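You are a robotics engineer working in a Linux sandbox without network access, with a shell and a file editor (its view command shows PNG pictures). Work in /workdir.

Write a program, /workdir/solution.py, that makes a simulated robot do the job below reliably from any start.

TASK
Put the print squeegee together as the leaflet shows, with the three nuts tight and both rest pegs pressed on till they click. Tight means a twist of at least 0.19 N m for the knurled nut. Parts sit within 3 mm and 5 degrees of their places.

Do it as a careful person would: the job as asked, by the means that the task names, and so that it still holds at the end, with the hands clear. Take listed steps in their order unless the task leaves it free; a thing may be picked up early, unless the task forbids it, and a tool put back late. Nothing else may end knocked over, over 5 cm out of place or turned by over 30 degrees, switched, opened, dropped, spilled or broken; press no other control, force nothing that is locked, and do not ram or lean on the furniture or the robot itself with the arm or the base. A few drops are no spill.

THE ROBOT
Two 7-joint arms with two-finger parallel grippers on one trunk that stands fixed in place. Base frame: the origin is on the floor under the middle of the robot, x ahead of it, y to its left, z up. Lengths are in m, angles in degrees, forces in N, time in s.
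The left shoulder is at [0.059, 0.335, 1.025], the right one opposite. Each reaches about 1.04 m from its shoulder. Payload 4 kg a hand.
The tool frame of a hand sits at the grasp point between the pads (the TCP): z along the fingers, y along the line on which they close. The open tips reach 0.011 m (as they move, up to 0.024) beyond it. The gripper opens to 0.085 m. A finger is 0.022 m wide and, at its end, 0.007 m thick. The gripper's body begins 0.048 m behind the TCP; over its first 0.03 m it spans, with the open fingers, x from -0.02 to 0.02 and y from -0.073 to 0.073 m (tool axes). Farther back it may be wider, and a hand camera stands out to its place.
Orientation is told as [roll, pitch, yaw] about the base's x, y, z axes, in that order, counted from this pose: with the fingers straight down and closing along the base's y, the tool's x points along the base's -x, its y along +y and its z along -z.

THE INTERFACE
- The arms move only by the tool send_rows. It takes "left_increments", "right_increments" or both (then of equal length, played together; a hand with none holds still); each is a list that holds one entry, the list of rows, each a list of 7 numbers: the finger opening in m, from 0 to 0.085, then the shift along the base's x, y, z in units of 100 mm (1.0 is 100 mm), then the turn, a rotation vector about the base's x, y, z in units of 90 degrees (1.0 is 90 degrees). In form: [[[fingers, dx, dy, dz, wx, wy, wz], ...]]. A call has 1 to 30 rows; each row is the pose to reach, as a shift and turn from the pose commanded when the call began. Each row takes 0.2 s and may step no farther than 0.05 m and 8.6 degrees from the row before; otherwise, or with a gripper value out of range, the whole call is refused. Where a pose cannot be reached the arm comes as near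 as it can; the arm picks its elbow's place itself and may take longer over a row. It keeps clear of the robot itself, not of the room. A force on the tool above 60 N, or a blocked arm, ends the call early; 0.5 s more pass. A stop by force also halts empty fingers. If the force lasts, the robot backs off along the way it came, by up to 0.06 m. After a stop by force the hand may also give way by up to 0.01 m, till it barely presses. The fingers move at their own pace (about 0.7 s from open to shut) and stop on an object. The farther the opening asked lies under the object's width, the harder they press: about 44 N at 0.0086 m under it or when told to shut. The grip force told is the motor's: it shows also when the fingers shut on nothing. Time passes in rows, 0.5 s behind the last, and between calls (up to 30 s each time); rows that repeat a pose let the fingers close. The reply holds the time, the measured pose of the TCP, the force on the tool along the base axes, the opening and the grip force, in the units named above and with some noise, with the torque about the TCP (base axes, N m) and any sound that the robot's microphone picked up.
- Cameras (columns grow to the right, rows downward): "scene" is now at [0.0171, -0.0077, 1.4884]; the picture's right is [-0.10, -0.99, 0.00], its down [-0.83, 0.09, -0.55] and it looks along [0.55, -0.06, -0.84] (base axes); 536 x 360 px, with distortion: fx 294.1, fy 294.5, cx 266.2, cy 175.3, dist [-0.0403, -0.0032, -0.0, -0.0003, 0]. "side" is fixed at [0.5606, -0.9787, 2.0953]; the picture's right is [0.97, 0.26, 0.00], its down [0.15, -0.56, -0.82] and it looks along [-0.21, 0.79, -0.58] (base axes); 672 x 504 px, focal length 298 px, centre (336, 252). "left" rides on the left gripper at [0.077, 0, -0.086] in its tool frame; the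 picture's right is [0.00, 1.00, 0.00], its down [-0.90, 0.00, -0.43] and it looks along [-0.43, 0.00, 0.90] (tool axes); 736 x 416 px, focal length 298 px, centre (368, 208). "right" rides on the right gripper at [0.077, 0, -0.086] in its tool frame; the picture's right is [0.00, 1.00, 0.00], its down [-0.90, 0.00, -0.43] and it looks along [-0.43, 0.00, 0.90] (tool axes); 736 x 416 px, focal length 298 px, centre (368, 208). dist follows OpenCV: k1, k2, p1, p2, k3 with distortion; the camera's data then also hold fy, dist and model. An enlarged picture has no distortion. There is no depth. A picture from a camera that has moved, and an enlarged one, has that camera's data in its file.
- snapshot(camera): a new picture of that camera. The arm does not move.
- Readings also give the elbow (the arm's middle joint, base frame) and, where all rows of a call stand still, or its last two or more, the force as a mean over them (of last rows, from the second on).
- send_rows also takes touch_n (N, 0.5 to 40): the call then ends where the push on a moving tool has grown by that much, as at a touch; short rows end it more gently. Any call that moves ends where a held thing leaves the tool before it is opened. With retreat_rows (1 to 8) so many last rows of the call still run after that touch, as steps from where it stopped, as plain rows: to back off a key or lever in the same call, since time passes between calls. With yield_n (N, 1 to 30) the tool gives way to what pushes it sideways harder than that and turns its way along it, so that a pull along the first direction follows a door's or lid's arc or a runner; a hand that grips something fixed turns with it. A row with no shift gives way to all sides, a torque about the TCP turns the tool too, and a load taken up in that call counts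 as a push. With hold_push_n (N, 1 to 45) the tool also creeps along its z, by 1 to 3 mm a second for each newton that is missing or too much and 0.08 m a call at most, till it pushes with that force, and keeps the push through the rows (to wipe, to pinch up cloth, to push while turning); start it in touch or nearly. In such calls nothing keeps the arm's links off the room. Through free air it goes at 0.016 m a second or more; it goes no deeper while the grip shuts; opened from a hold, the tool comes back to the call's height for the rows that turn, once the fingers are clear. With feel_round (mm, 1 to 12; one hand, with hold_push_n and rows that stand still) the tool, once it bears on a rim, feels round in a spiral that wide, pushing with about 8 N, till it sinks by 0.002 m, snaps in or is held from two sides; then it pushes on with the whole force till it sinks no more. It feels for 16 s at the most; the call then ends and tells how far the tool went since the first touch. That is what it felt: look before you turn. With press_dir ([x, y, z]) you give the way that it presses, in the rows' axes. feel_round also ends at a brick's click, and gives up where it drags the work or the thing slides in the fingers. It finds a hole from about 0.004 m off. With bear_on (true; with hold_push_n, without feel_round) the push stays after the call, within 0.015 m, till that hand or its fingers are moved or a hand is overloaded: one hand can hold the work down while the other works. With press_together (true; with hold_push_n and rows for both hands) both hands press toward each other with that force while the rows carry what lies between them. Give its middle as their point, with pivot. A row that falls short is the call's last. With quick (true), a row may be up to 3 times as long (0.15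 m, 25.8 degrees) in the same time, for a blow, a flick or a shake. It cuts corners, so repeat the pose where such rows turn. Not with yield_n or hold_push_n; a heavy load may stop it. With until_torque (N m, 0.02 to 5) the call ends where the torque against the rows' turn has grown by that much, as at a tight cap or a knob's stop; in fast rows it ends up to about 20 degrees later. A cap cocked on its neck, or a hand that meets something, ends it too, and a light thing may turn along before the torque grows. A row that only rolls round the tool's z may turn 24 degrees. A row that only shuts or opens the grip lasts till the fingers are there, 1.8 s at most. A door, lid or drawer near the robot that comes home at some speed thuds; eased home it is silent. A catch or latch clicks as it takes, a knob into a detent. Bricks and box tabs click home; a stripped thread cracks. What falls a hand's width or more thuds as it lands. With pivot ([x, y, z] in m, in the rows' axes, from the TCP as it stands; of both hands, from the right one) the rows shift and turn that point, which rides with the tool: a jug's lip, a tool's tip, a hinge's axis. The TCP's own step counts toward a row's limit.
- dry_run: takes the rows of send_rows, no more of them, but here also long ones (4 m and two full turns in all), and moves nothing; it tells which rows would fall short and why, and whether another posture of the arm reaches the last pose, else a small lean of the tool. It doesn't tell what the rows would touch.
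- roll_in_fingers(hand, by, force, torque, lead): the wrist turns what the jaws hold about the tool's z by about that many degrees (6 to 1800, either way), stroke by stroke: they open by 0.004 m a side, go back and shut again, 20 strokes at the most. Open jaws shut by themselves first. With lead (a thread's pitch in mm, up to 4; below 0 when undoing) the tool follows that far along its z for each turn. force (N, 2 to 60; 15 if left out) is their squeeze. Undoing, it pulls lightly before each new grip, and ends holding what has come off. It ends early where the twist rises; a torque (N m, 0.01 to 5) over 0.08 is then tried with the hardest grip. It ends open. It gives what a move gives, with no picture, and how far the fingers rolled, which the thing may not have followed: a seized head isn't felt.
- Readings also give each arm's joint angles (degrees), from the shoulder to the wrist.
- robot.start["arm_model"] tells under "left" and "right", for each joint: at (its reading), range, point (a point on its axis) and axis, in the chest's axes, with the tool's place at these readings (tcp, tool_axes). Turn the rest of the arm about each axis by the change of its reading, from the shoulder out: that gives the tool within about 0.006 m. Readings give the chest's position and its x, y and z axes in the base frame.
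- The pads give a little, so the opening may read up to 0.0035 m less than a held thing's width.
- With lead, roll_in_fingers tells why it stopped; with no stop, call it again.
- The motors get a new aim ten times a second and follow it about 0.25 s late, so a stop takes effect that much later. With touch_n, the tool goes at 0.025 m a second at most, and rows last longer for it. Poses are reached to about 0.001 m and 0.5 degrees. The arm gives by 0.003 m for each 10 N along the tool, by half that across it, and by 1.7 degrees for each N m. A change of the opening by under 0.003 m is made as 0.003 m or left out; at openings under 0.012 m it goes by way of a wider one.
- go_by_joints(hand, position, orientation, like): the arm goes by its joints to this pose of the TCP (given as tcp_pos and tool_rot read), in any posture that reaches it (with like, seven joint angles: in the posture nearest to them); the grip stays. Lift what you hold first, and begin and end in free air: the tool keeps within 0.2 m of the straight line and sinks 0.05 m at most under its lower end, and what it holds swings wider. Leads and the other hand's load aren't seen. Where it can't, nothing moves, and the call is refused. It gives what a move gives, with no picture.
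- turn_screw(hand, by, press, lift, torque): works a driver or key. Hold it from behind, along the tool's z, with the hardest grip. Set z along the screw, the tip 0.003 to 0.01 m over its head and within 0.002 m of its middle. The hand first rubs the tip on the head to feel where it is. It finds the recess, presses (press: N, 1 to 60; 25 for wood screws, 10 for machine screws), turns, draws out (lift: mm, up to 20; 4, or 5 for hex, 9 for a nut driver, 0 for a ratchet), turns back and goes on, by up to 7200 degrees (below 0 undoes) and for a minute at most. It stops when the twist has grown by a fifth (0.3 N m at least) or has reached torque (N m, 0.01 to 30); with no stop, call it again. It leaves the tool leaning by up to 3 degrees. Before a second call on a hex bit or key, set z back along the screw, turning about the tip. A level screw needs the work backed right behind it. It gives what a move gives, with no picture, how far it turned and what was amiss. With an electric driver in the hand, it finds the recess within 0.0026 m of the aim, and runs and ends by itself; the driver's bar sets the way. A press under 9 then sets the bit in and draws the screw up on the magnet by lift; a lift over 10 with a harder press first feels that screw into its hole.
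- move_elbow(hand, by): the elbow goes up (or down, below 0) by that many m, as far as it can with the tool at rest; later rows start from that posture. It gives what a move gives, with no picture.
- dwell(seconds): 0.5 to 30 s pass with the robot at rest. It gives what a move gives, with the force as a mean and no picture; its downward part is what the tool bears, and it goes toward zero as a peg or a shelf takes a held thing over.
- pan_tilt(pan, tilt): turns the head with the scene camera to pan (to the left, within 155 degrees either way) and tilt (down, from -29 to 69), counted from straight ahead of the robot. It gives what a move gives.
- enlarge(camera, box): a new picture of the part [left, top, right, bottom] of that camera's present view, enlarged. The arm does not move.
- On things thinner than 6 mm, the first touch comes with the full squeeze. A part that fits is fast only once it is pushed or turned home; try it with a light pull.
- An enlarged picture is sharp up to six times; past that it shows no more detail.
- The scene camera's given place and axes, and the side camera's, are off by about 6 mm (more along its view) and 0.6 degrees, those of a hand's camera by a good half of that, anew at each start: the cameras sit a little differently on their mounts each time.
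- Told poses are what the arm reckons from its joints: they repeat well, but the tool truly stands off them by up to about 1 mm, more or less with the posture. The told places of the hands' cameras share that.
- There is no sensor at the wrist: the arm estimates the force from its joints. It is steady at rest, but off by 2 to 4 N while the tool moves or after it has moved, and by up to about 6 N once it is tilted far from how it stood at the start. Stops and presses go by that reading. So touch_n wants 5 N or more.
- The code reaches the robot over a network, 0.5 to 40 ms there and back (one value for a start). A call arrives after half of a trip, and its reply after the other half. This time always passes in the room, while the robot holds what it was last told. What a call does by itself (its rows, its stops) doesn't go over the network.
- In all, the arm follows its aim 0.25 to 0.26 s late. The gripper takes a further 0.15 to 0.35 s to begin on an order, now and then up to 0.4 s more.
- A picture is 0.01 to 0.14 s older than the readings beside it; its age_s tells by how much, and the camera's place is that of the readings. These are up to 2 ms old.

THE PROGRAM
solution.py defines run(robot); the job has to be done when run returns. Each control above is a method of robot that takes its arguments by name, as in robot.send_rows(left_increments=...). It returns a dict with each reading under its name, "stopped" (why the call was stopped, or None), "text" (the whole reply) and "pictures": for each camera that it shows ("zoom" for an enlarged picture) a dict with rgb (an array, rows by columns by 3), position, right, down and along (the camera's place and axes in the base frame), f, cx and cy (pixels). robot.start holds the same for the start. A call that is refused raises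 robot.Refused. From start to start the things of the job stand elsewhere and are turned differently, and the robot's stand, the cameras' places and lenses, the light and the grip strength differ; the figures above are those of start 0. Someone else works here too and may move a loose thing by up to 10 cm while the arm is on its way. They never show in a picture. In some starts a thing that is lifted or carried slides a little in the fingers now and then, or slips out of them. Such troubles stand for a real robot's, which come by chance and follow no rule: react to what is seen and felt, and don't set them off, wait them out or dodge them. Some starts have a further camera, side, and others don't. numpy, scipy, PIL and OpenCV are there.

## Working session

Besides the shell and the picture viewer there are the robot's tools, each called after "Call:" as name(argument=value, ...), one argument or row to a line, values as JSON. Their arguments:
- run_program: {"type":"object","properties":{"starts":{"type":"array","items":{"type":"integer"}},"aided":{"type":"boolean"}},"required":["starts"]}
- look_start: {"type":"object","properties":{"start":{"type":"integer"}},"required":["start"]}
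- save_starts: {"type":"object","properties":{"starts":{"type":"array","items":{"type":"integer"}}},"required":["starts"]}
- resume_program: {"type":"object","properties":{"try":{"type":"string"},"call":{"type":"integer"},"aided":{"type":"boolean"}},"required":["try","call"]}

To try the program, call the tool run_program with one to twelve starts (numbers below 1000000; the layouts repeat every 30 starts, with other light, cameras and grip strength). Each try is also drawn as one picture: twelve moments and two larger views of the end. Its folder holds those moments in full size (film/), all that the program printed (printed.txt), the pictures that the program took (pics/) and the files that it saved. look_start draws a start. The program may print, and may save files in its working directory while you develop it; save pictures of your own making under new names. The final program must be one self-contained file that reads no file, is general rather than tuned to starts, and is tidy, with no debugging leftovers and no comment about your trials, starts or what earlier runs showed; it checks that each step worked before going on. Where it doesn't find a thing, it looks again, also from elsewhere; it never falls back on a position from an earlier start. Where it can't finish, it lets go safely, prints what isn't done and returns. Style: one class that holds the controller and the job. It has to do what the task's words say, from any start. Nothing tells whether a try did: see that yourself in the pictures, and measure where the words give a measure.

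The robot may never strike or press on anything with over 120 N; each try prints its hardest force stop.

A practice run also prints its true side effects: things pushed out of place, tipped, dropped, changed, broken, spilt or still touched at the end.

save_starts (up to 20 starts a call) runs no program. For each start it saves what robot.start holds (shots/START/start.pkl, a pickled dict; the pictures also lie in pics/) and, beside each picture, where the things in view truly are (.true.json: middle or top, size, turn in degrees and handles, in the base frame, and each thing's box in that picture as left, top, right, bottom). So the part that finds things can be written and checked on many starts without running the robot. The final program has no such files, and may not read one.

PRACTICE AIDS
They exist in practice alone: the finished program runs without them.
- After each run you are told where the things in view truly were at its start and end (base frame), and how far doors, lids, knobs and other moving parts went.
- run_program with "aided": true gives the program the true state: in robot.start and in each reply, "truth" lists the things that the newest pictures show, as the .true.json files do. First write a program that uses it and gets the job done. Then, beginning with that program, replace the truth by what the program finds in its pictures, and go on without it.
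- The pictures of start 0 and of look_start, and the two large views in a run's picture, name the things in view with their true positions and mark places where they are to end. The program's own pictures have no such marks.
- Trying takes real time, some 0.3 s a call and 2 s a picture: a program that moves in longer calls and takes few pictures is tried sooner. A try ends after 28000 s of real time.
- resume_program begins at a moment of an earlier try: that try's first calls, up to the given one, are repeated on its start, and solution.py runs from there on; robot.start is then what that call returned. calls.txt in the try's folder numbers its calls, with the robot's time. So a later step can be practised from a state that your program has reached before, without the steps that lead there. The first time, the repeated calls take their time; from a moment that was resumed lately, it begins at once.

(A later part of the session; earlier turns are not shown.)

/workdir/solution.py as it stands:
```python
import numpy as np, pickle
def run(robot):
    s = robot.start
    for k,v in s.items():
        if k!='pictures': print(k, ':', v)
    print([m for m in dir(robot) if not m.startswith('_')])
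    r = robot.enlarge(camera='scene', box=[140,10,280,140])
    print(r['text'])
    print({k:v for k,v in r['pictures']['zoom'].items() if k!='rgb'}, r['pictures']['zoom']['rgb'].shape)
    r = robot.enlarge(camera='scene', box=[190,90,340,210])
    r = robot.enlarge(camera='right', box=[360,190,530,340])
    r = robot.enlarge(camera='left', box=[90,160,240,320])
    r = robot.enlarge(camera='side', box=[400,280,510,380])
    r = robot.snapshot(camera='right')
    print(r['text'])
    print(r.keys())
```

View /workdir/pics/a.png

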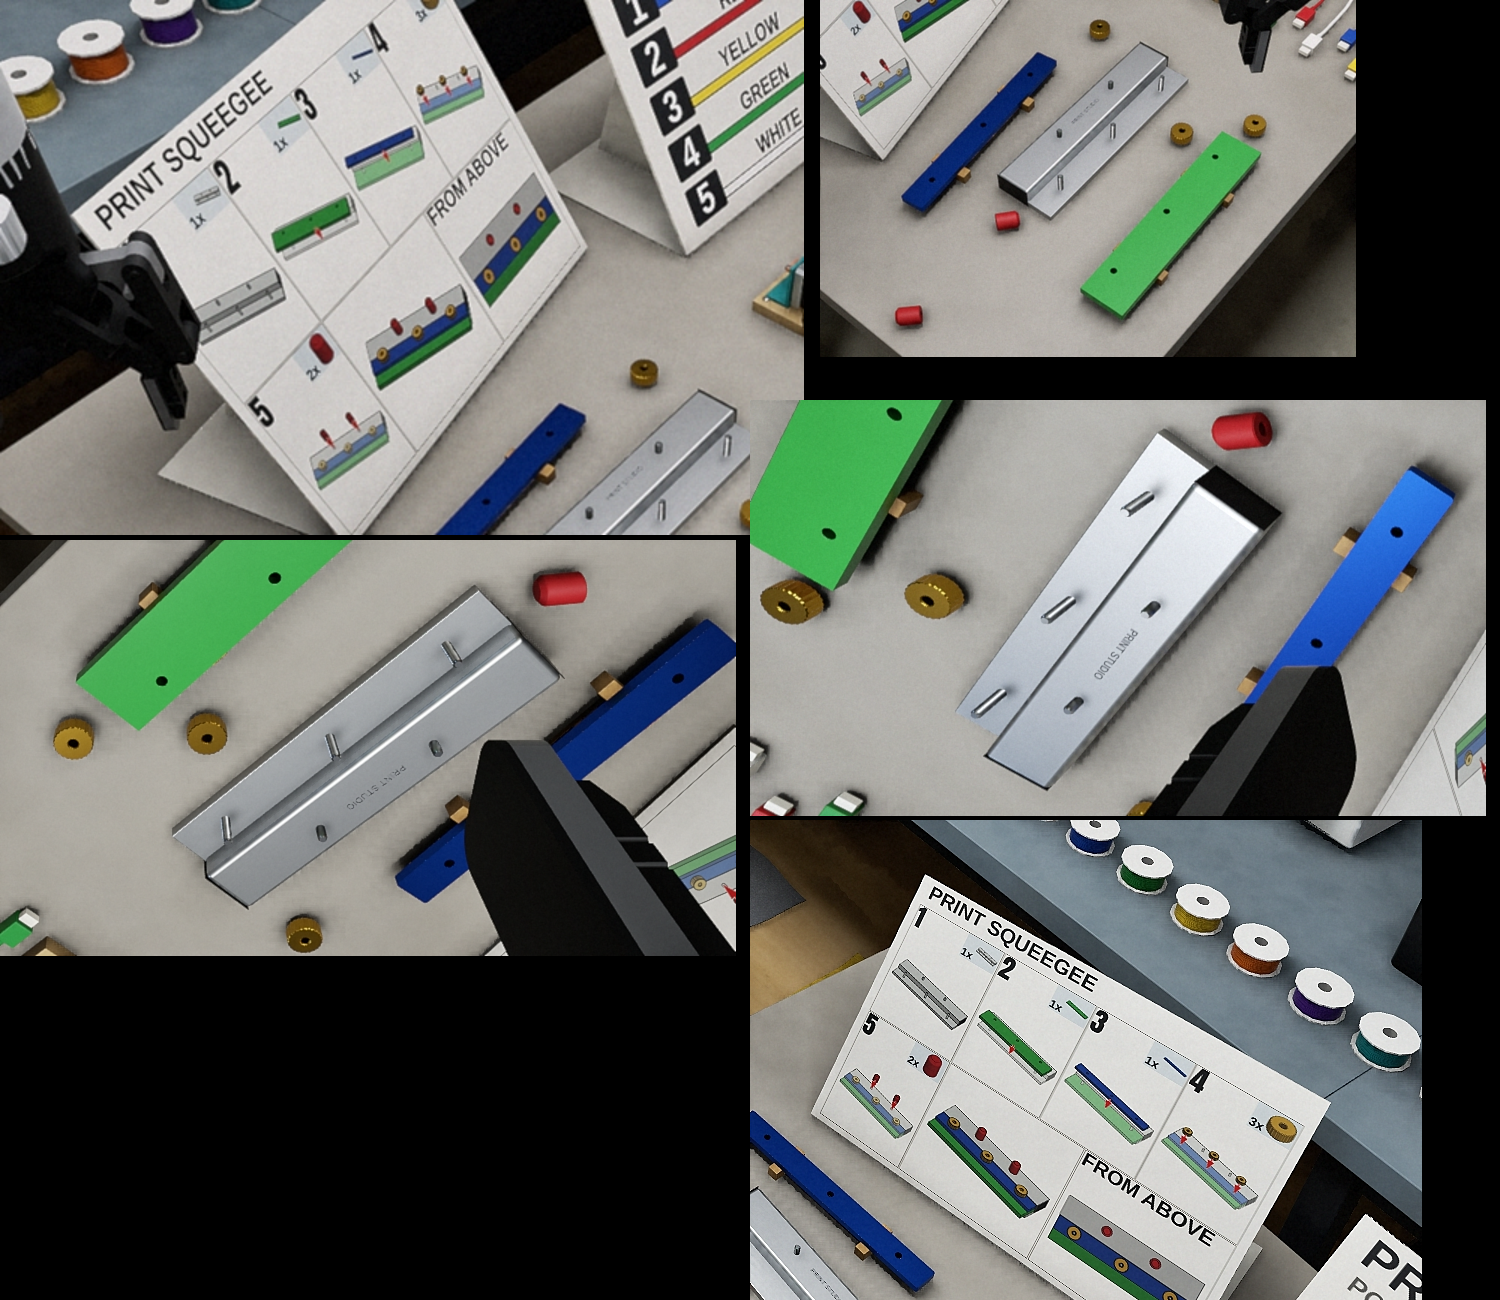

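```bash
cd /workdir; ls shots/0 shots/0/pics; python3 -c "
from PIL import Image
for k in range(2):
  W=Image.new('RGB',(536*3,360*4))
  for i in range(12):
    j=k*12+i
    if j<20: W.paste(Image.open(f'shots/{j}/pics/000_scene.png').resize((536,360)),(536*(i%3),360*(i//3)))
  W.save(f'pics/a{k}.png')
import pickle,json,glob
for j in range(20):
  s=pickle.load(open(f'shots/{j}/start.pkl','rb'))
  th={}
  for f in glob.glob(f'shots/{j}/pics/*.true.json'):
    for t in json.load(open(f))['things']: th[(t['name'],tuple(t['centre']))]=t
  print(j,s['left_tcp_pos'],s['right_tcp_pos'],s['head pan, tilt'],s['chest position'], s['pictures']['scene']['rgb'].shape, s['pictures']['left']['f'])
  print('   ',' | '.join('%s %s %d/%d'%(k[0].split()[-1],','.join('%.3f'%c for c in k[1]),th[k]['yaw'],th[k]['tilt']) for k in sorted(th) if k[0]!='batten rest'))
  print('   ',set((k[0].split()[-1],tuple(th[k]['size'])) for k in th)-{('handle',(.25,.072,.034)),('rubber',(.25,.05,.009)),('bar',(.25,.028,.007)),('nut',(.025,.025,.014)),('peg',(.018,.018,.024)),('rest',(.132,.06,.012)),('rest',(.132,.044,.012))})
"
```

```text
shots/0:
pics
start.pkl

shots/0/pics:
000_left.json
000_left.png
000_left.true.json
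000_right.json
000_right.png
000_right.true.json
000_scene.json
000_scene.png
000_scene.true.json
000_side.json
000_side.png
000_side.true.json
0 [0.4911, 0.2321, 1.0477] [0.4157, -0.1966, 1.0891] [-6.0, 56.7] [0.0001, 0.0001, 1.0247] (360, 536, 3) 298.1
    bar 0.668,0.048,0.755 -38/0 | nut 0.643,-0.168,0.747 134/0 | nut 0.646,-0.250,0.747 61/0 | nut 0.815,-0.095,0.747 164/0 | peg 0.442,0.127,0.749 90/92 | peg 0.544,0.028,0.749 -83/92 | handle 0.660,-0.077,0.757 -44/0 | rubber 0.524,-0.142,0.756 -43/0
    set()
1 [0.4325, 0.1576, 1.0845] [0.479, -0.2578, 1.066] [-0.6, 53.6] [0.0001, -0.0001, 1.0248] (360, 536, 3) 298.1
    bar 0.772,-0.039,0.755 -53/0 | nut 0.637,-0.287,0.747 114/0 | nut 0.762,-0.169,0.747 77/0 | nut 0.782,-0.232,0.747 -143/0 | leaflet 0.800,0.160,0.873 -48/0 | plug 0.725,-0.388,0.746 45/90 | plug 0.768,-0.344,0.746 45/90 | peg 0.390,0.047,0.749 72/92 | peg 0.461,-0.149,0.749 168/92 | handle 0.605,-0.022,0.757 -56/0 | rubber 0.534,-0.119,0.756 -47/0
    {('plug', (0.016, 0.012, 0.039)), ('leaflet', (0.42, 0.193, 0.265))}
2 [0.513, 0.1792, 0.9869] [0.4217, -0.183, 1.0762] [-4.4, 53.5] [0.0001, -0.0002, 1.0249] (360, 536, 3) 298.1
    bar 0.700,-0.011,0.755 -42/0 | nut 0.671,-0.332,0.747 102/0 | nut 0.711,-0.226,0.747 81/0 | nut 0.836,-0.189,0.747 103/0 | leaflet 0.807,0.114,0.873 -44/0 | peg 0.382,0.031,0.749 149/92 | peg 0.462,0.137,0.749 -138/92 | handle 0.576,-0.034,0.757 -38/0 | rubber 0.504,-0.155,0.756 -54/0
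    {('leaflet', (0.42, 0.193, 0.265))}
3 [0.5105, 0.1841, 0.9833] [0.4945, -0.2242, 0.9821] [0.2, 57.4] [-0.0, -0.0001, 1.0249] (360, 536, 3) 298.1
    bar 0.655,0.079,0.755 -48/0 | nut 0.639,-0.243,0.747 -154/0 | nut 0.696,-0.169,0.747 144/0 | nut 0.709,-0.116,0.747 -102/0 | leaflet 0.761,0.209,0.873 -38/0 | plug 0.689,-0.352,0.746 45/90 | plug 0.733,-0.308,0.746 45/90 | plug 0.737,-0.356,0.746 45/90 | plug 0.777,-0.265,0.746 45/90 | plug 0.780,-0.312,0.746 45/90 | peg 0.303,0.019,0.749 115/92 | peg 0.453,0.209,0.749 158/92 | handle 0.553,0.036,0.757 143/0 | rubber 0.529,-0.105,0.756 -47/0
    {('plug', (0.016, 0.012, 0.039)), ('leaflet', (0.42, 0.193, 0.265))}
4 [0.4687, 0.2749, 1.0719] [0.5147, -0.1741, 1.0244] [-1.5, 49.8] [0.0001, 0.0001, 1.0249] (360, 536, 3) 298.1
    bar 0.770,0.093,0.755 -48/0 | nut 0.505,-0.063,0.747 12/0 | nut 0.617,-0.186,0.747 -50/0 | nut 0.758,-0.170,0.747 14/0 | plug 0.795,-0.317,0.746 45/90 | plug 0.839,-0.273,0.746 45/90 | peg 0.557,0.230,0.749 -173/92 | peg 0.722,0.050,0.749 -156/92 | handle 0.667,0.006,0.757 134/0 | rubber 0.613,-0.069,0.756 -40/0
    {('plug', (0.016, 0.012, 0.039))}
5 [0.4987, 0.2177, 1.0629] [0.5248, -0.1387, 0.9832] [2.4, 51.4] [0.0001, -0.0, 1.0247] (360, 536, 3) 298.1
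    bar 0.632,0.079,0.755 -48/0 | nut 0.709,-0.187,0.747 113/0 | nut 0.749,-0.126,0.747 67/0 | nut 0.886,-0.097,0.747 98/0 | leaflet 0.740,0.216,0.873 -42/0 | plug 0.689,-0.352,0.746 45/90 | plug 0.733,-0.308,0.746 45/90 | plug 0.737,-0.356,0.746 45/90 | plug 0.777,-0.265,0.746 45/90 | plug 0.780,-0.312,0.746 45/90 | peg 0.498,0.260,0.749 -113/92 | peg 0.514,0.201,0.749 78/92 | handle 0.590,-0.017,0.757 -42/0 | rubber 0.505,-0.096,0.756 -41/0
    {('plug', (0.016, 0.012, 0.039)), ('leaflet', (0.42, 0.193, 0.265))}
6 [0.4527, 0.0803, 1.0254] [0.4567, -0.2952, 1.0502] [-5.1, 52.2] [0.0002, -0.0001, 1.0247] (360, 536, 3) 298.1
    bar 0.692,-0.022,0.755 -36/0 | nut 0.528,0.053,0.747 -170/0 | nut 0.780,-0.251,0.747 3/0 | nut 0.821,-0.185,0.747 56/0 | leaflet 0.853,0.096,0.873 -42/0 | plug 0.689,-0.423,0.746 45/90 | plug 0.733,-0.379,0.746 45/90 | plug 0.737,-0.426,0.746 45/90 | plug 0.777,-0.335,0.746 45/90 | peg 0.438,0.095,0.749 -33/92 | peg 0.500,-0.058,0.749 -21/92 | handle 0.631,-0.084,0.757 -46/0 | rubber 0.523,-0.202,0.756 -54/0
    {('plug', (0.016, 0.012, 0.039)), ('leaflet', (0.42, 0.193, 0.265))}
7 [0.4322, 0.1554, 1.0687] [0.4925, -0.231, 0.9958] [-7.3, 53.0] [0.0002, 0.0001, 1.0247] (360, 536, 3) 298.1
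    bar 0.676,0.019,0.755 -54/0 | nut 0.688,-0.275,0.747 121/0 | nut 0.734,-0.162,0.747 36/0 | nut 0.792,-0.155,0.747 -38/0 | plug 0.689,-0.423,0.746 45/90 | plug 0.733,-0.379,0.746 45/90 | plug 0.737,-0.426,0.746 45/90 | plug 0.777,-0.335,0.746 45/90 | plug 0.780,-0.383,0.746 45/90 | peg 0.421,0.075,0.749 -162/92 | peg 0.484,0.118,0.749 -16/92 | handle 0.577,-0.082,0.757 -56/0 | rubber 0.507,-0.161,0.756 -45/0
    {('plug', (0.016, 0.012, 0.039))}
8 [0.4511, 0.0905, 1.0641] [0.5229, -0.4678, 1.0223] [-13.6, 50.9] [-0.0001, -0.0003, 1.0246] (360, 536, 3) 298.1
    bar 0.670,-0.057,0.755 -47/0 | nut 0.668,-0.303,0.747 142/0 | nut 0.842,-0.282,0.747 -104/0 | nut 0.898,-0.299,0.747 -93/0 | leaflet 0.823,0.038,0.873 -41/0 | plug 0.725,-0.529,0.746 45/90 | plug 0.768,-0.485,0.746 45/90 | plug 0.772,-0.532,0.746 45/90 | plug 0.812,-0.441,0.746 45/90 | plug 0.816,-0.489,0.746 45/90 | peg 0.432,-0.126,0.749 119/92 | peg 0.488,-0.058,0.749 111/92 | handle 0.656,-0.185,0.757 -42/0 | rubber 0.544,-0.286,0.756 -51/0
    {('plug', (0.016, 0.012, 0.039)), ('leaflet', (0.42, 0.193, 0.265))}
9 [0.5097, 0.1885, 1.0493] [0.5034, -0.2047, 0.9913] [5.6, 53.0] [-0.0001, 0.0, 1.0248] (360, 536, 3) 298.1
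    bar 0.756,0.092,0.755 -46/0 | nut 0.643,-0.203,0.747 132/0 | nut 0.687,-0.144,0.747 89/0 | nut 0.780,-0.096,0.747 -168/0 | leaflet 0.830,0.250,0.873 -47/0 | plug 0.725,-0.317,0.746 45/90 | plug 0.768,-0.273,0.746 45/90 | plug 0.772,-0.320,0.746 45/90 | plug 0.812,-0.229,0.746 45/90 | plug 0.816,-0.277,0.746 45/90 | peg 0.596,0.239,0.749 -125/92 | peg 0.624,-0.069,0.749 -131/92 | handle 0.622,0.074,0.757 -44/0 | rubber 0.485,-0.012,0.756 -47/0
    {('plug', (0.016, 0.012, 0.039)), ('leaflet', (0.42, 0.193, 0.265))}
10 [0.5179, 0.1662, 0.9932] [0.4915, -0.2323, 1.0626] [-9.0, 53.4] [0.0001, -0.0001, 1.0247] (360, 536, 3) 298.1
    bar 0.690,-0.014,0.755 -34/0 | nut 0.585,-0.229,0.747 -68/0 | nut 0.667,-0.329,0.747 -67/0 | nut 0.828,-0.130,0.747 24/0 | leaflet 0.757,0.158,0.873 -49/0 | plug 0.689,-0.423,0.746 45/90 | plug 0.733,-0.379,0.746 45/90 | plug 0.737,-0.426,0.746 45/90 | plug 0.777,-0.335,0.746 45/90 | peg 0.504,0.118,0.749 162/92 | peg 0.561,0.092,0.749 1/92 | handle 0.604,-0.090,0.757 -33/0 | rubber 0.453,-0.124,0.756 -44/0
    {('plug', (0.016, 0.012, 0.039)), ('leaflet', (0.42, 0.193, 0.265))}
11 [0.4409, 0.1311, 1.0802] [0.4736, -0.2673, 1.0869] [-2.1, 52.1] [0.0001, 0.0001, 1.0248] (360, 536, 3) 298.1
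    bar 0.717,0.110,0.755 -51/0 | nut 0.659,-0.173,0.747 94/0 | nut 0.683,-0.234,0.747 -69/0 | nut 0.705,-0.097,0.747 -104/0 | plug 0.725,-0.317,0.746 45/90 | peg 0.478,-0.090,0.749 68/92 | peg 0.515,0.053,0.749 22/92 | handle 0.614,0.057,0.757 -42/0 | rubber 0.537,-0.061,0.756 -45/0
    {('plug', (0.016, 0.012, 0.039))}
12 [0.5034, 0.2045, 1.0241] [0.4219, -0.1823, 1.0841] [7.9, 53.9] [-0.0, 0.0002, 1.0248] (360, 536, 3) 298.1
    bar 0.672,0.163,0.755 -60/0 | nut 0.531,-0.153,0.747 10/0 | nut 0.704,-0.183,0.747 13/0 | nut 0.828,-0.028,0.747 6/0 | leaflet 0.820,0.262,0.873 -42/0 | peg 0.387,0.104,0.749 -113/92 | peg 0.463,0.172,0.749 -129/92 | handle 0.639,0.020,0.757 -38/0 | rubber 0.525,-0.019,0.756 -43/0
    {('leaflet', (0.42, 0.193, 0.265))}
13 [0.5305, 0.117, 1.0103] [0.5092, -0.3045, 0.983] [-3.2, 55.8] [-0.0001, 0.0, 1.0248] (360, 536, 3) 298.1
    bar 0.648,0.019,0.755 -45/0 | nut 0.607,-0.240,0.747 -127/0 | nut 0.696,-0.318,0.747 -86/0 | nut 0.737,-0.194,0.747 26/0 | leaflet 0.786,0.119,0.873 -52/0 | plug 0.689,-0.423,0.746 45/90 | plug 0.733,-0.379,0.746 45/90 | plug 0.737,-0.426,0.746 45/90 | plug 0.777,-0.335,0.746 45/90 | plug 0.780,-0.383,0.746 45/90 | peg 0.461,-0.039,0.749 70/92 | peg 0.491,0.104,0.749 -86/92 | handle 0.614,-0.082,0.757 -47/0 | rubber 0.462,-0.135,0.756 -45/0
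    {('plug', (0.016, 0.012, 0.039)), ('leaflet', (0.42, 0.193, 0.265))}
14 [0.4819, 0.2516, 0.9899] [0.5139, -0.1757, 1.0385] [15.9, 59.4] [-0.0001, 0.0001, 1.0249] (360, 536, 3) 298.1
    bar 0.691,0.048,0.755 -42/0 | nut 0.471,-0.145,0.747 174/0 | nut 0.764,-0.123,0.747 167/0 | nut 0.844,-0.111,0.747 75/0 | leaflet 0.814,0.189,0.873 -54/0 | plug 0.689,-0.352,0.746 45/90 | plug 0.733,-0.308,0.746 45/90 | plug 0.737,-0.356,0.746 45/90 | plug 0.777,-0.265,0.746 45/90 | plug 0.780,-0.312,0.746 45/90 | peg 0.440,0.058,0.749 -125/92 | peg 0.562,-0.054,0.749 0/92 | handle 0.582,0.035,0.757 -44/0 | rubber 0.502,-0.092,0.756 -45/0
    {('plug', (0.016, 0.012, 0.039)), ('leaflet', (0.42, 0.193, 0.265))}
15 [0.5181, 0.1662, 0.9903] [0.4938, -0.2272, 1.0651] [-10.6, 53.3] [0.0, -0.0, 1.0248] (360, 536, 3) 298.1
    bar 0.738,0.083,0.755 -49/0 | nut 0.736,-0.290,0.747 -47/0 | nut 0.761,-0.220,0.747 -167/0 | nut 0.791,-0.151,0.747 -139/0 | leaflet 0.899,0.201,0.873 -46/0 | plug 0.760,-0.352,0.746 45/90 | peg 0.398,0.059,0.749 19/92 | peg 0.498,0.058,0.749 -18/92 | handle 0.664,0.014,0.757 -35/0 | rubber 0.573,-0.092,0.756 -45/0
    {('plug', (0.016, 0.012, 0.039)), ('leaflet', (0.42, 0.193, 0.265))}
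16 [0.4939, 0.2268, 1.0562] [0.4896, -0.2358, 1.0417] [-3.9, 54.0] [0.0001, -0.0001, 1.0248] (360, 536, 3) 298.1
    bar 0.681,0.057,0.755 -38/0 | nut 0.557,-0.101,0.747 -138/0 | nut 0.640,-0.222,0.747 -38/0 | nut 0.681,-0.306,0.747 94/0 | leaflet 0.855,0.149,0.873 -33/0 | plug 0.725,-0.388,0.746 45/90 | plug 0.768,-0.344,0.746 45/90 | plug 0.772,-0.391,0.746 45/90 | plug 0.812,-0.300,0.746 45/90 | peg 0.451,0.114,0.749 -73/92 | peg 0.463,0.003,0.749 -79/92 | handle 0.663,-0.055,0.757 -41/0 | rubber 0.474,-0.118,0.756 -44/0
    {('plug', (0.016, 0.012, 0.039)), ('leaflet', (0.42, 0.193, 0.265))}
17 [0.5075, 0.1943, 1.0455] [0.4712, -0.2716, 1.0404] [-2.2, 58.9] [-0.0001, -0.0002, 1.0248] (360, 536, 3) 298.1
    bar 0.707,0.059,0.755 -30/0 | nut 0.711,-0.228,0.747 134/0 | nut 0.741,-0.180,0.747 -97/0 | nut 0.813,-0.131,0.747 36/0 | plug 0.725,-0.388,0.746 45/90 | plug 0.768,-0.344,0.746 45/90 | plug 0.772,-0.391,0.746 45/90 | peg 0.359,-0.030,0.749 169/92 | peg 0.423,-0.038,0.749 177/92 | handle 0.629,-0.017,0.757 -42/0 | rubber 0.562,-0.138,0.756 -48/0
    {('plug', (0.016, 0.012, 0.039))}
18 [0.4425, 0.1253, 1.0489] [0.4401, -0.3192, 1.0459] [-8.4, 58.9] [-0.0, 0.0001, 1.0247] (360, 536, 3) 298.1
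    bar 0.678,-0.005,0.755 -47/0 | nut 0.638,-0.252,0.747 108/0 | nut 0.660,-0.326,0.747 140/0 | nut 0.751,-0.247,0.747 -34/0 | leaflet 0.824,0.070,0.873 -48/0 | plug 0.689,-0.423,0.746 45/90 | plug 0.733,-0.379,0.746 45/90 | plug 0.737,-0.426,0.746 45/90 | peg 0.347,-0.067,0.749 -41/92 | peg 0.554,-0.110,0.749 -58/92 | handle 0.632,-0.080,0.757 -47/0 | rubber 0.480,-0.165,0.756 -60/0
    {('plug', (0.016, 0.012, 0.039)), ('leaflet', (0.42, 0.193, 0.265))}
19 [0.5081, 0.1939, 1.027] [0.4975, -0.2177, 0.9979] [-4.7, 54.8] [-0.0001, 0.0002, 1.0246] (360, 536, 3) 298.1
    bar 0.665,0.014,0.755 -60/0 | nut 0.607,-0.258,0.747 -148/0 | nut 0.698,-0.311,0.747 -152/0 | nut 0.779,-0.116,0.747 2/0 | leaflet 0.817,0.119,0.873 -39/0 | plug 0.689,-0.423,0.746 45/90 | plug 0.733,-0.379,0.746 45/90 | plug 0.737,-0.426,0.746 45/90 | plug 0.777,-0.335,0.746 45/90 | plug 0.780,-0.383,0.746 45/90 | peg 0.457,0.037,0.749 -173/92 | peg 0.525,0.138,0.749 -140/92 | handle 0.615,-0.095,0.757 -51/0 | rubber 0.453,-0.095,0.756 -38/0
    {('plug', (0.016, 0.012, 0.039)), ('leaflet', (0.42, 0.193, 0.265))}
```

View /workdir/pics/a0.png

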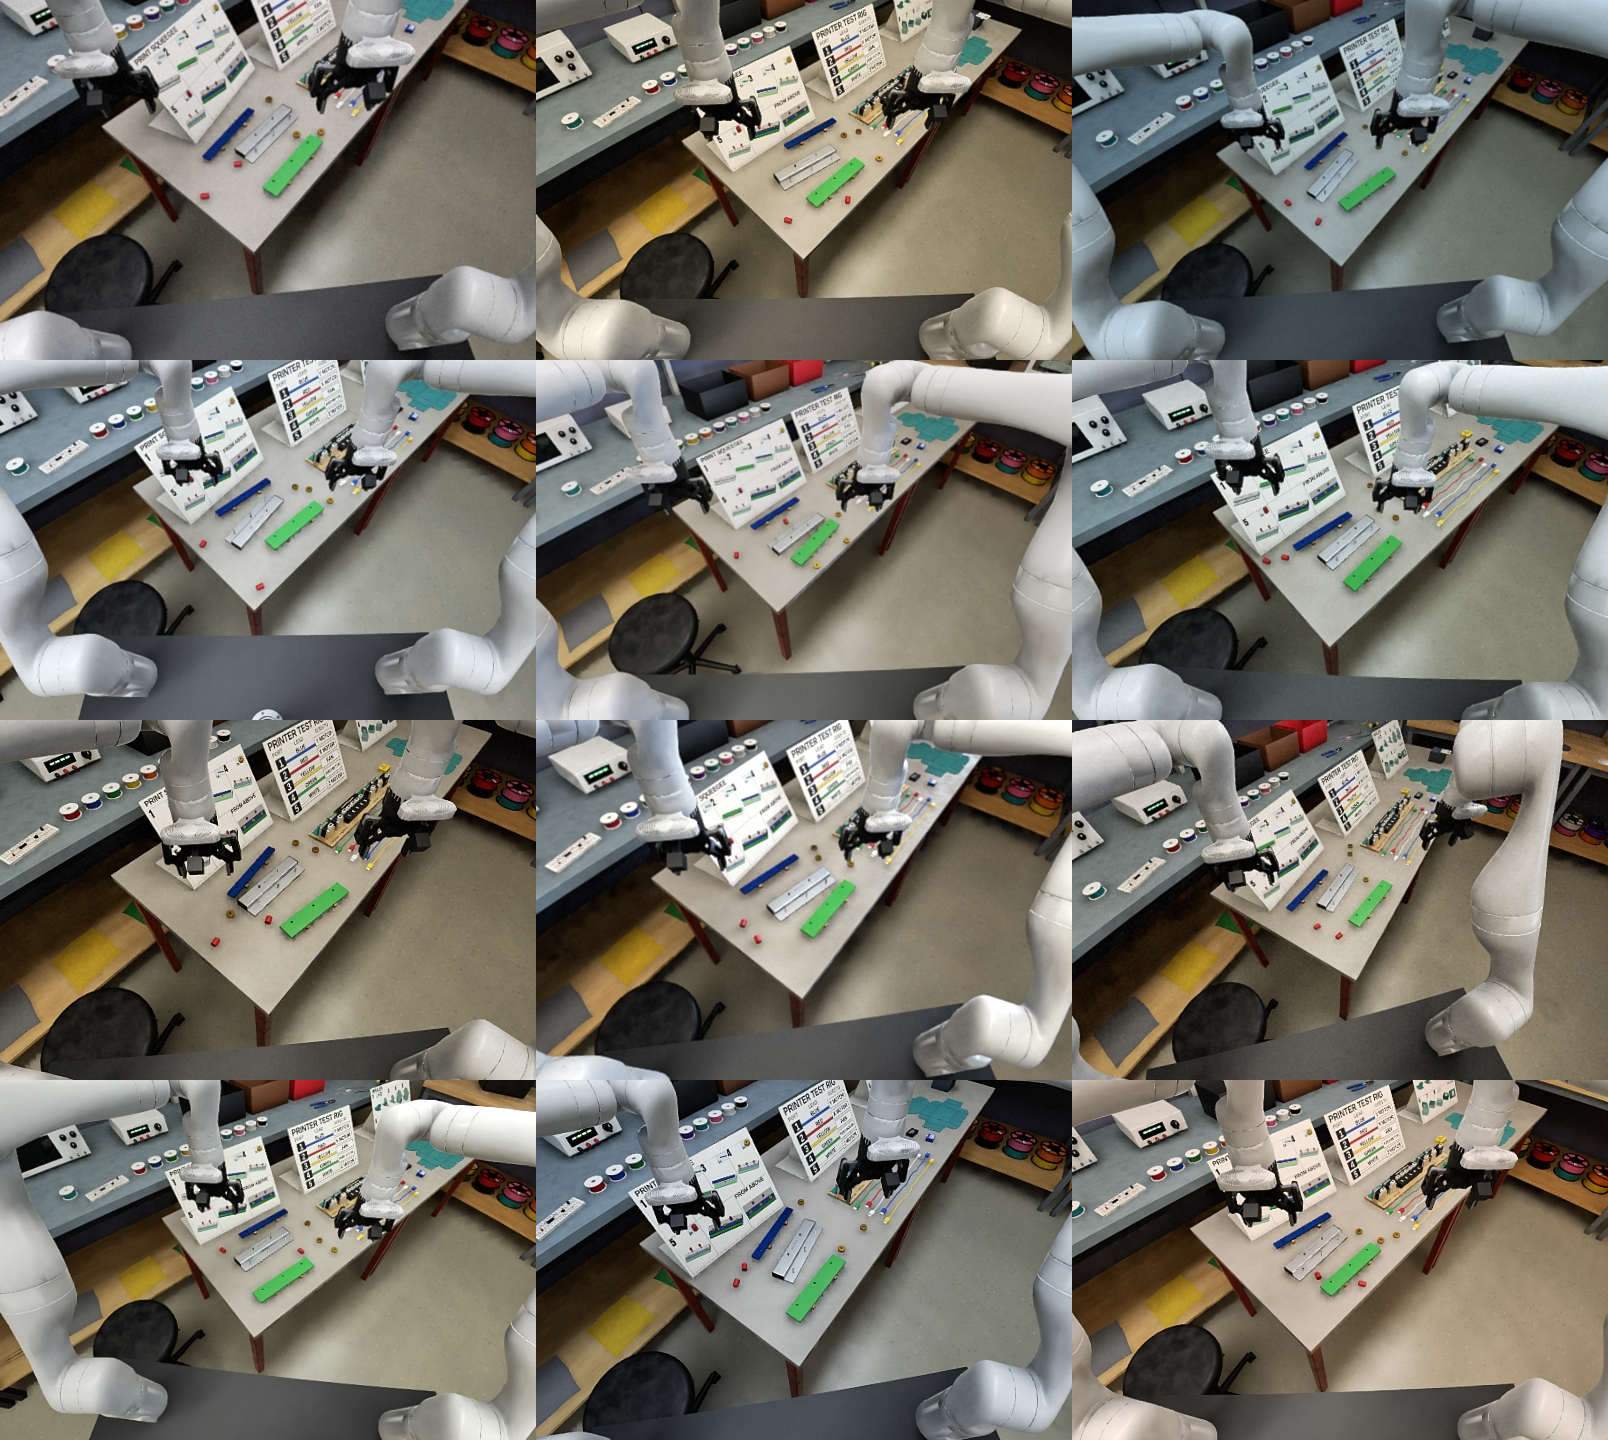

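View /workdir/pics/a1.png

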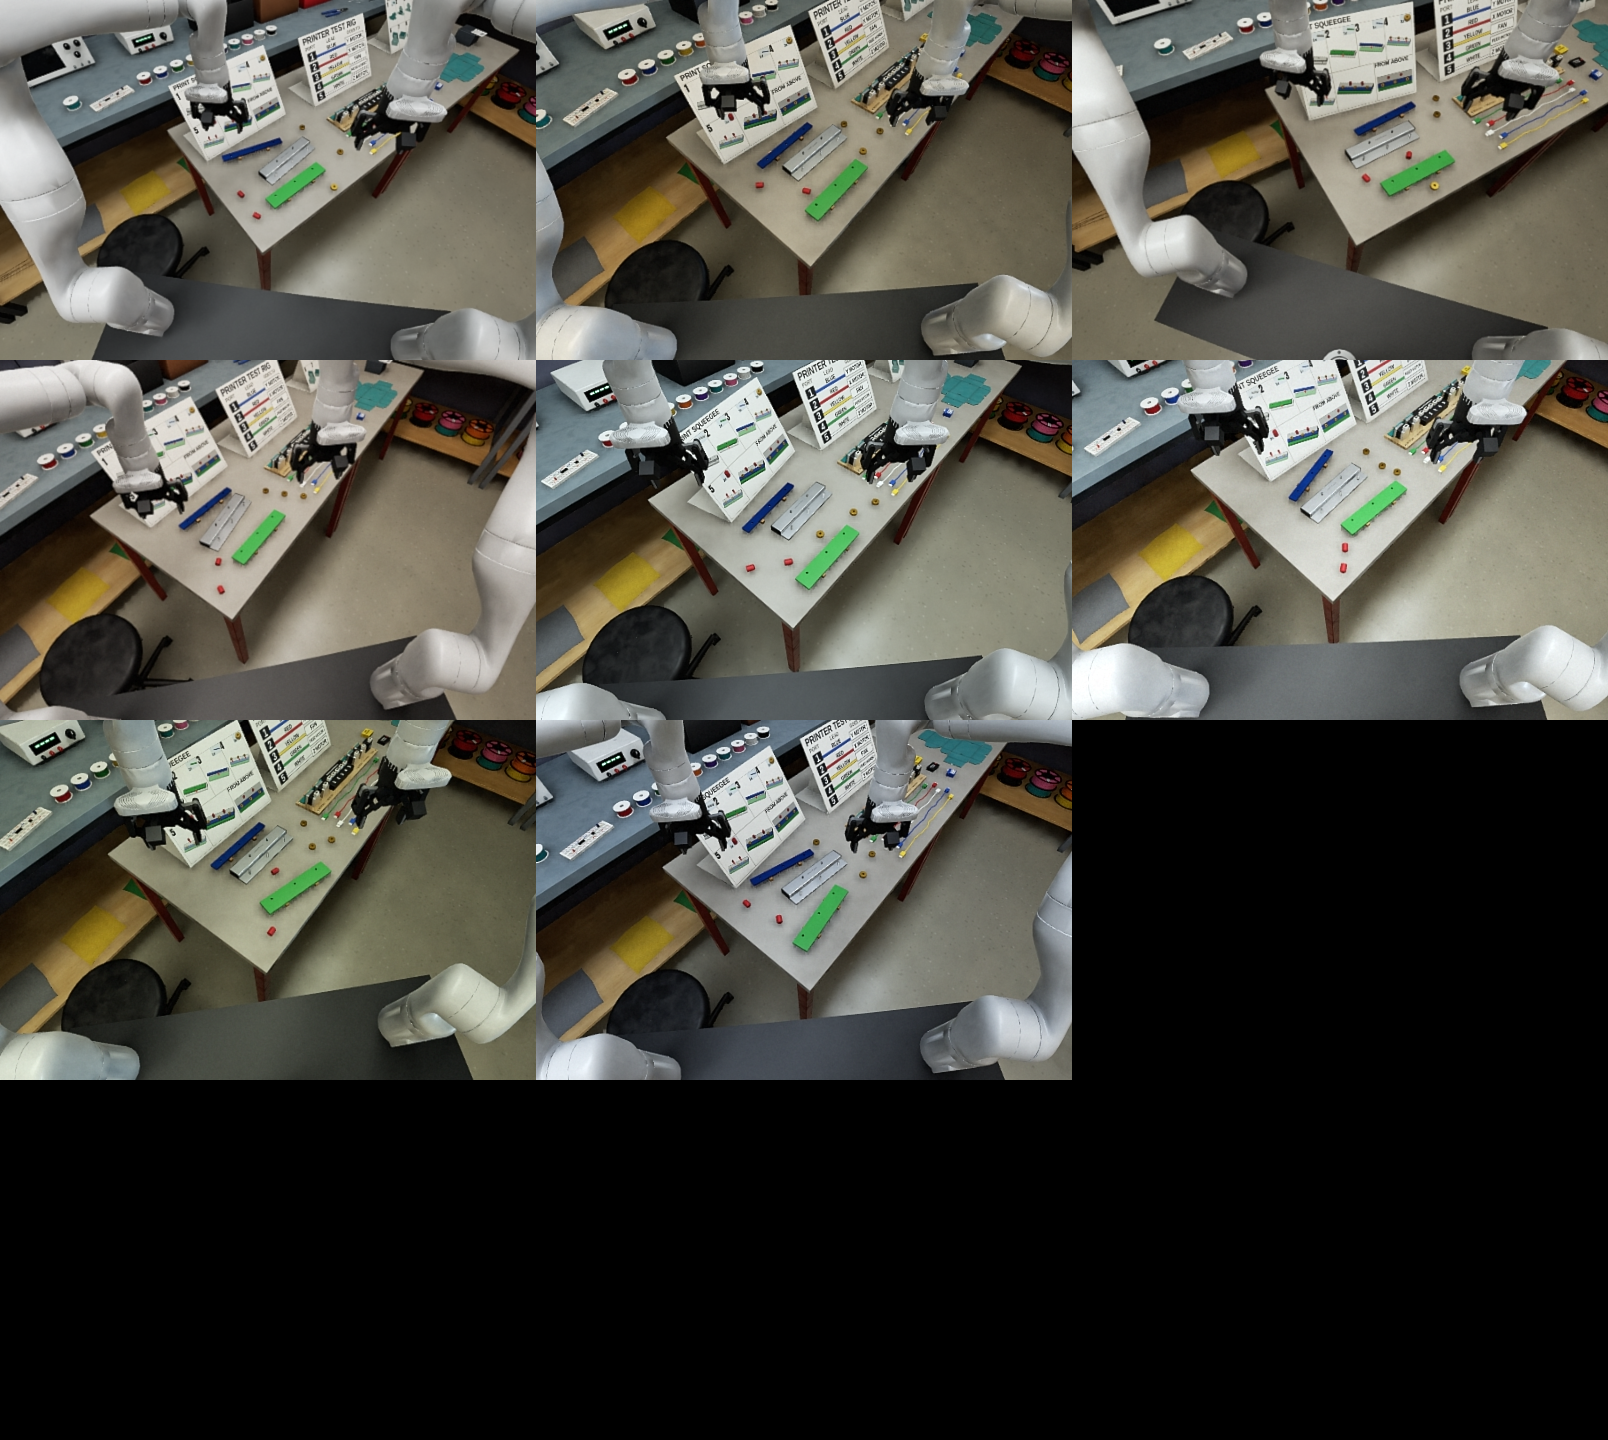

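```bash
mkdir -p /workdir/dev; cd /workdir; cat > dev/base.py <<'EOF'
import numpy as np, cv2, pickle
from scipy.spatial.transform import Rotation as Rot
np.set_printoptions(precision=4, suppress=True, linewidth=160)
DOWN = np.diag([-1.0, 1.0, -1.0])
def ori(yaw, tilt=0.0):
    return Rot.from_euler('yz', [tilt, yaw], degrees=True).as_matrix() @ DOWN
class B:
    def __init__(s, robot):
        s.robot = robot; s.r = dict(robot.start); s.open = {h: min(.085, s.r[h+'_gripper_width']) for h in ('left','right')}
        s.log=[]
        s.truth = s.r.get('truth')
    def call(s, name, **kw):
        r = getattr(s.robot, name)(**kw)
        s.r.update(r)
        return r
    def pose(s, h):
        return np.array(s.r[h+'_tcp_pos']), Rot.from_euler('xyz', s.r[h+'_tool_rot'], degrees=True).as_matrix() @ DOWN
    def move(s, h, p=None, R=None, op=None, step=0.035, hold=1, **kw):
        if op is not None: s.open[h] = op
        while True:
            p0, R0 = s.pose(h)
            d = np.zeros(3) if p is None else np.array(p) - p0
            w = np.zeros(3) if R is None else Rot.from_matrix(R @ R0.T).as_rotvec(degrees=True)
            n = max(1, int(np.ceil(max(np.linalg.norm(d)/step, np.linalg.norm(w)/7))))
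            rows = [[s.open[h], *(d*10*min(i,n)/n), *(w/90*min(i,n)/n)] for i in range(1, n+1+hold)][:30]
            r = s.call('send_rows', **{h+'_increments': [[[float(x) for x in row] for row in rows]]}, **kw)
            if n <= 30 or r['stopped']: 
                if r['stopped']: print('STOPPED', r['stopped'])
                return r
    def show(s, h, tag=''):
        r=s.r
        print(tag, 't', r['t'], r[h+'_tcp_pos'], r[h+'_tool_rot'], 'F', r[h+'_ft_force'], 'T', r[h+'_torque'], 'w', r[h+'_gripper_width'], r[h+'_finger_force'], r[h+'_joint angles'])
    def find(s, name):
        return [t for t in s.truth if t['name']==name]
    def proj(s, h, P):
        p,R = s.pose(h)
        q = R.T@(np.array(P)-p) - np.array([.077,0,-.086])
        al=np.array([-.4305,0,.9026]); dn=np.array([-.9026,0,-.4305])
        return np.array([368+298.1*q[1]/(q@al), 208+298.1*(q@dn)/(q@al)])
    def zoom(s, h, P, k):
        u,v = s.proj(h,P); w,hh = 368/k, 208/k
        u=np.clip(u,w,736-w); v=np.clip(v,hh,416-hh)
        r = s.call('enlarge', camera=h, box=[int(u-w),int(v-hh),int(u+w),int(v+hh)])
        return r['pictures']['zoom']
EOF
cat > dev/e1.py <<'EOF'
def run(robot):
    b = B(robot)
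    H = b.find('squeegee handle')[0]; Ru = b.find('squeegee rubber')[0]; Ba = b.find('clamp bar')[0]
    N = b.find('knurled nut')[1]; P = b.find('rest peg')[0]
    h='right'
    r=b.move('left', [0.35,0.35,1.1]); print(r['text']); print(r.keys(), r['pictures'].keys())
    def look(P, yaw, tilt, dist, k):
        R = ori(yaw,tilt)
        al = R@np.array([-.4305,0,.9026])
        cam = np.array(P) - al*dist
        p = cam - R@np.array([.077,0,-.086])
        p0,_=b.pose(h)
        b.move(h,[p0[0],p0[1],max(p0[2],0.9)])
        b.move(h,[p[0],p[1],max(p[2],0.9)],R)
        b.move(h,p,R); b.show(h,'look'); print('  want',p)
        b.zoom(h,P,k)
    c=np.array(H['centre'])
    look(c, 46, 25.5, 0.24, 2)
    look(c, 46, -30, 0.24, 2)
    look(c+[-.07,.07,0], -44, -35, 0.24, 4)
    look(Ru['centre'], 47, 25.5, 0.24, 2)
    look(Ru['centre'], -43, -30, 0.3, 3)
    look(N['centre'], -43, -35, 0.24, 6)
    look(P['centre'], -80, -40, 0.24, 6)
    look(P['centre'], 0, 0, 0.2, 6)
    look(P['centre'], 70, -35, 0.24, 6)
    look(Ba['centre'], 52, 0, 0.26, 2)
EOF
cat dev/base.py dev/e1.py > solution.py
```

```text
(no output)
```

Call:
run_program(
  starts=[0],
  aided=true,
)

```text
start 0: the program ran to its end; ended at 51 s after 41 calls; force stops 0; side effects: none; picture: runs/003_start0/film.png
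truly, at the start (base frame, m): squeegee handle middle [0.66, -0.077, 0.757], turned -44.0 degrees; squeegee rubber middle [0.524, -0.142, 0.756], turned -43.0 degrees; clamp bar middle [0.668, 0.048, 0.755], turned -38.0 degrees; knurled nut middle [0.646, -0.25, 0.747], turned 61.0 degrees; knurled nut middle [0.643, -0.168, 0.747], turned 134.0 degrees; knurled nut middle [0.815, -0.095, 0.747], turned 164.0 degrees; rest peg middle [0.442, 0.127, 0.749], turned 90.0 degrees; rest peg middle [0.544, 0.028, 0.749], turned -83.0 degrees; batten rest middle [0.524, -0.142, 0.746], turned -43.0 degrees; batten rest middle [0.668, 0.048, 0.746], turned -38.0 degrees
truly, at the end (base frame, m): squeegee handle middle [0.66, -0.077, 0.757], turned -44.0 degrees; squeegee rubber middle [0.524, -0.142, 0.756], turned -43.0 degrees; clamp bar middle [0.668, 0.048, 0.755], turned -38.0 degrees; knurled nut middle [0.646, -0.25, 0.747], turned 61.0 degrees; knurled nut middle [0.643, -0.168, 0.747], turned 134.0 degrees; knurled nut middle [0.815, -0.095, 0.747], turned 164.0 degrees; rest peg middle [0.442, 0.127, 0.749], turned 90.0 degrees; rest peg middle [0.544, 0.028, 0.749], turned -83.0 degrees; batten rest middle [0.668, 0.048, 0.746], turned -38.0 degrees; batten rest middle [0.524, -0.142, 0.746], turned -43.0 degrees; leaflet middle [0.87, 0.132, 0.873], turned -31.0 degrees; motor plug middle [0.812, -0.3, 0.746], turned 45.0 degrees; motor plug middle [0.768, -0.344, 0.746], turned 45.0 degrees; motor plug middle [0.816, -0.348, 0.746], turned 45.0 degrees; motor plug middle [0.724, -0.388, 0.746], turned 45.0 degrees
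s z of: [60.0, -360.0]
chest position: [0.0001, 0.0001, 1.0247]
chest axes: [[1.0, 0.0, 0.0], [0.0, 1.0, 0.0], [0.0, 0.0, 1.0]]
head pan, tilt: [-6.0, 56.7]
dict_keys(['stopped', 'text', 't', 'left_tcp_pos', 'left_tool_rot', 'left_ft_force', 'left_torque', 'left_gripper_width', 'left_finger_force', 'left_joint angles', 'left_elbow', 'right_tcp_pos', 'right_tool_rot', 'right_ft_force', 'right_torque', 'right_gripper_width', 'right_finger_force', 'right_joint angles', 'right_elbow', "left joints allow a turn about the tool's z of", 'chest position', 'chest axes', 'head pan, tilt', 'truth', 'pictures']) dict_keys([])
look t 7.2 [0.6032, -0.0964, 0.9532] [-2.2, 17.8, 31.9] F [-0.2, -1.1, 1.1] T [0.28, 0.03, -0.13] w 0.0851 0.0 [17.0, 67.5, -58.8, 23.1, 54.0, 117.4, 175.6]
  want [ 0.6826 -0.0536  0.8862]
look t 11.7 [0.5985, -0.1404, 0.8565] [-0.1, -30.0, 45.9] F [0.0, 0.3, 3.6] T [-0.25, 0.24, -0.1] w 0.0851 0.0 [-29.3, 59.2, -71.0, 104.8, 77.2, 38.6, 152.3]
  want [ 0.5988 -0.1404  0.857 ]
look t 17.4 [0.5212, 0.0595, 0.8494] [0.0, -35.1, -44.1] F [0.0, 1.6, 1.1] T [-0.08, 0.02, -0.06] w 0.0851 0.1 [45.5, 57.7, -25.0, 66.0, 55.8, 79.9, 53.2]
  want [0.5206 0.06   0.8489]
look t 23.5 [0.5464, -0.1181, 0.8851] [-0.1, 25.7, 47.1] F [0.8, 1.7, 1.8] T [-0.22, -0.03, 0.09] w 0.0851 0.0 [10.5, 68.8, -62.3, 47.7, 53.9, 111.3, 175.3]
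  want [ 0.5462 -0.1182  0.8852]
look t 29.1 [0.4239, -0.0475, 0.8893] [0.2, -29.9, -43.4] F [0.2, 1.8, 0.4] T [-0.28, 0.07, -0.11] w 0.0851 0.0 [28.9, 42.6, -45.3, 98.6, 58.8, 76.4, 38.4]
  want [ 0.4234 -0.0482  0.8899]
look t 32.9 [0.5724, -0.1014, 0.8394] [0.1, -34.8, -43.1] F [0.5, 3.0, -0.1] T [-0.51, -0.16, -0.09] w 0.0851 0.0 [20.7, 52.2, -37.7, 89.6, 71.2, 71.3, 48.4]
  want [ 0.5724 -0.1022  0.8389]
look t 36.6 [0.4926, 0.0756, 0.8993] [-0.6, -37.8, -62.3] F [1.1, 2.0, 1.8] T [-0.12, 0.26, -0.2] w 0.0851 0.1 [48.8, 64.8, -33.2, 43.4, 57.3, 104.8, 46.7]
  want [0.4239 0.2295 0.8321]
look t 41.6 [0.4324, 0.1272, 0.8428] [-0.3, -0.2, 0.0] F [0.6, -2.8, 0.8] T [0.46, 0.19, 0.01] w 0.0851 0.0 [26.0, 62.4, -60.2, 69.0, 52.7, 76.0, 97.2]
  want [0.4329 0.127  0.8435]
look t 47.0 [0.4091, 0.0369, 0.8409] [0.2, -35.0, 69.7] F [-2.7, -2.9, 2.9] T [0.2, -0.32, -0.22] w 0.0851 0.2 [-9.6, 59.8, -72.8, 122.4, 103.6, 35.1, 123.9]
  want [0.409  0.0363 0.8409]
look t 51.5 [0.6279, 0.0214, 0.9031] [0.5, -2.9, 53.4] F [0.7, 1.2, 0.8] T [-0.17, 0.18, -0.07] w 0.0851 0.0 [13.8, 79.5, -105.7, 43.5, 93.8, 105.4, 175.3]
  want [0.6465 0.0205 0.9037]
```

```bash
cd /workdir; cat > dev/mont.py <<'EOF'
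import sys,glob
from PIL import Image, ImageDraw
def mont(files, out, cols=2, scale=1.0):
    ims=[Image.open(f).convert('RGB') for f in files]
    w=int(max(i.width for i in ims)*scale); h=int(max(i.height for i in ims)*scale)
    W=Image.new('RGB',(w*cols,h*((len(ims)+cols-1)//cols)))
    for k,(i,f) in enumerate(zip(ims,files)):
        i=i.resize((int(i.width*scale),int(i.height*scale)),Image.LANCZOS); ImageDraw.Draw(i).text((3,3),'/'.join(f.split('/')[-3:]).replace('pics/',''),fill=(255,255,0))
        W.paste(i,(w*(k%cols),h*(k//cols)))
    W.save(out)
if __name__=='__main__':
    mont(sys.argv[3:], 'pics/m.png', int(sys.argv[1]), float(sys.argv[2]))
EOF
head -24 runs/003_start0/printed.txt | cut -c1-200; ls runs/003_start0/pics; python3 dev/mont.py 2 1 runs/003_start0/pics/*zoom.png
```

```text
t: 3.1
left_tcp_pos: [0.3502, 0.3503, 1.0996]
left_tool_rot: [-0.2, -0.1, 0.1]
left_ft_force: [0.4, 0.0, 0.3]
left_torque: [0.17, -0.19, 0.1]
left_gripper_width: 0.0851
left_finger_force: 0.0
left_joint angles: [-96.4, 9.7, -101.7, 98.0, 9.4, 84.0, 173.5]
left_elbow: [0.0402, 0.3931, 1.4411]
right_tcp_pos: [0.4157, -0.1966, 1.0891]
right_tool_rot: [0.1, 0.0, 0.0]
right_ft_force: [0.3, 0.5, 0.3]
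right_torque: [-0.03, 0.0, -0.01]
right_gripper_width: 0.0851
right_finger_force: 0.2
right_joint angles: [-27.3, 19.8, -66.5, 86.8, 18.1, 85.2, 140.6]
right_elbow: [0.1769, -0.401, 1.423]
left joints allow a turn about the tool's z of: [60.0, -360.0]
chest position: [0.0001, 0.0001, 1.0247]
chest axes: [[1.0, 0.0, 0.0], [0.0, 1.0, 0.0], [0.0, 0.0, 1.0]]
head pan, tilt: [-6.0, 56.7]
dict_keys(['stopped', 'text', 't', 'left_tcp_pos', 'left_tool_rot', 'left_ft_force', 'left_torque', 'left_gripper_width', 'left_finger_force', 'left_joint angles', 'left_elbow', 'right_tcp_pos', 'righ
look t 7.2 [0.6032, -0.0964, 0.9532] [-2.2, 17.8, 31.9] F [-0.2, -1.1, 1.1] T [0.28, 0.03, -0.13] w 0.0851 0.0 [17.0, 67.5, -58.8, 23.1, 54.0, 117.4, 175.6]
  want [ 0.6826 -0.0536  0.8862]
000_left.json
000_left.png
000_right.json
000_right.png
000_scene.json
000_scene.png
000_side.json
000_side.png
006_zoom.json
006_zoom.png
011_zoom.json
011_zoom.png
016_zoom.json
016_zoom.png
021_zoom.json
021_zoom.png
026_zoom.json
026_zoom.png
030_zoom.json
030_zoom.png
035_zoom.json
035_zoom.png
040_zoom.json
040_zoom.png
045_zoom.json
045_zoom.png
050_zoom.json
050_zoom.png
```

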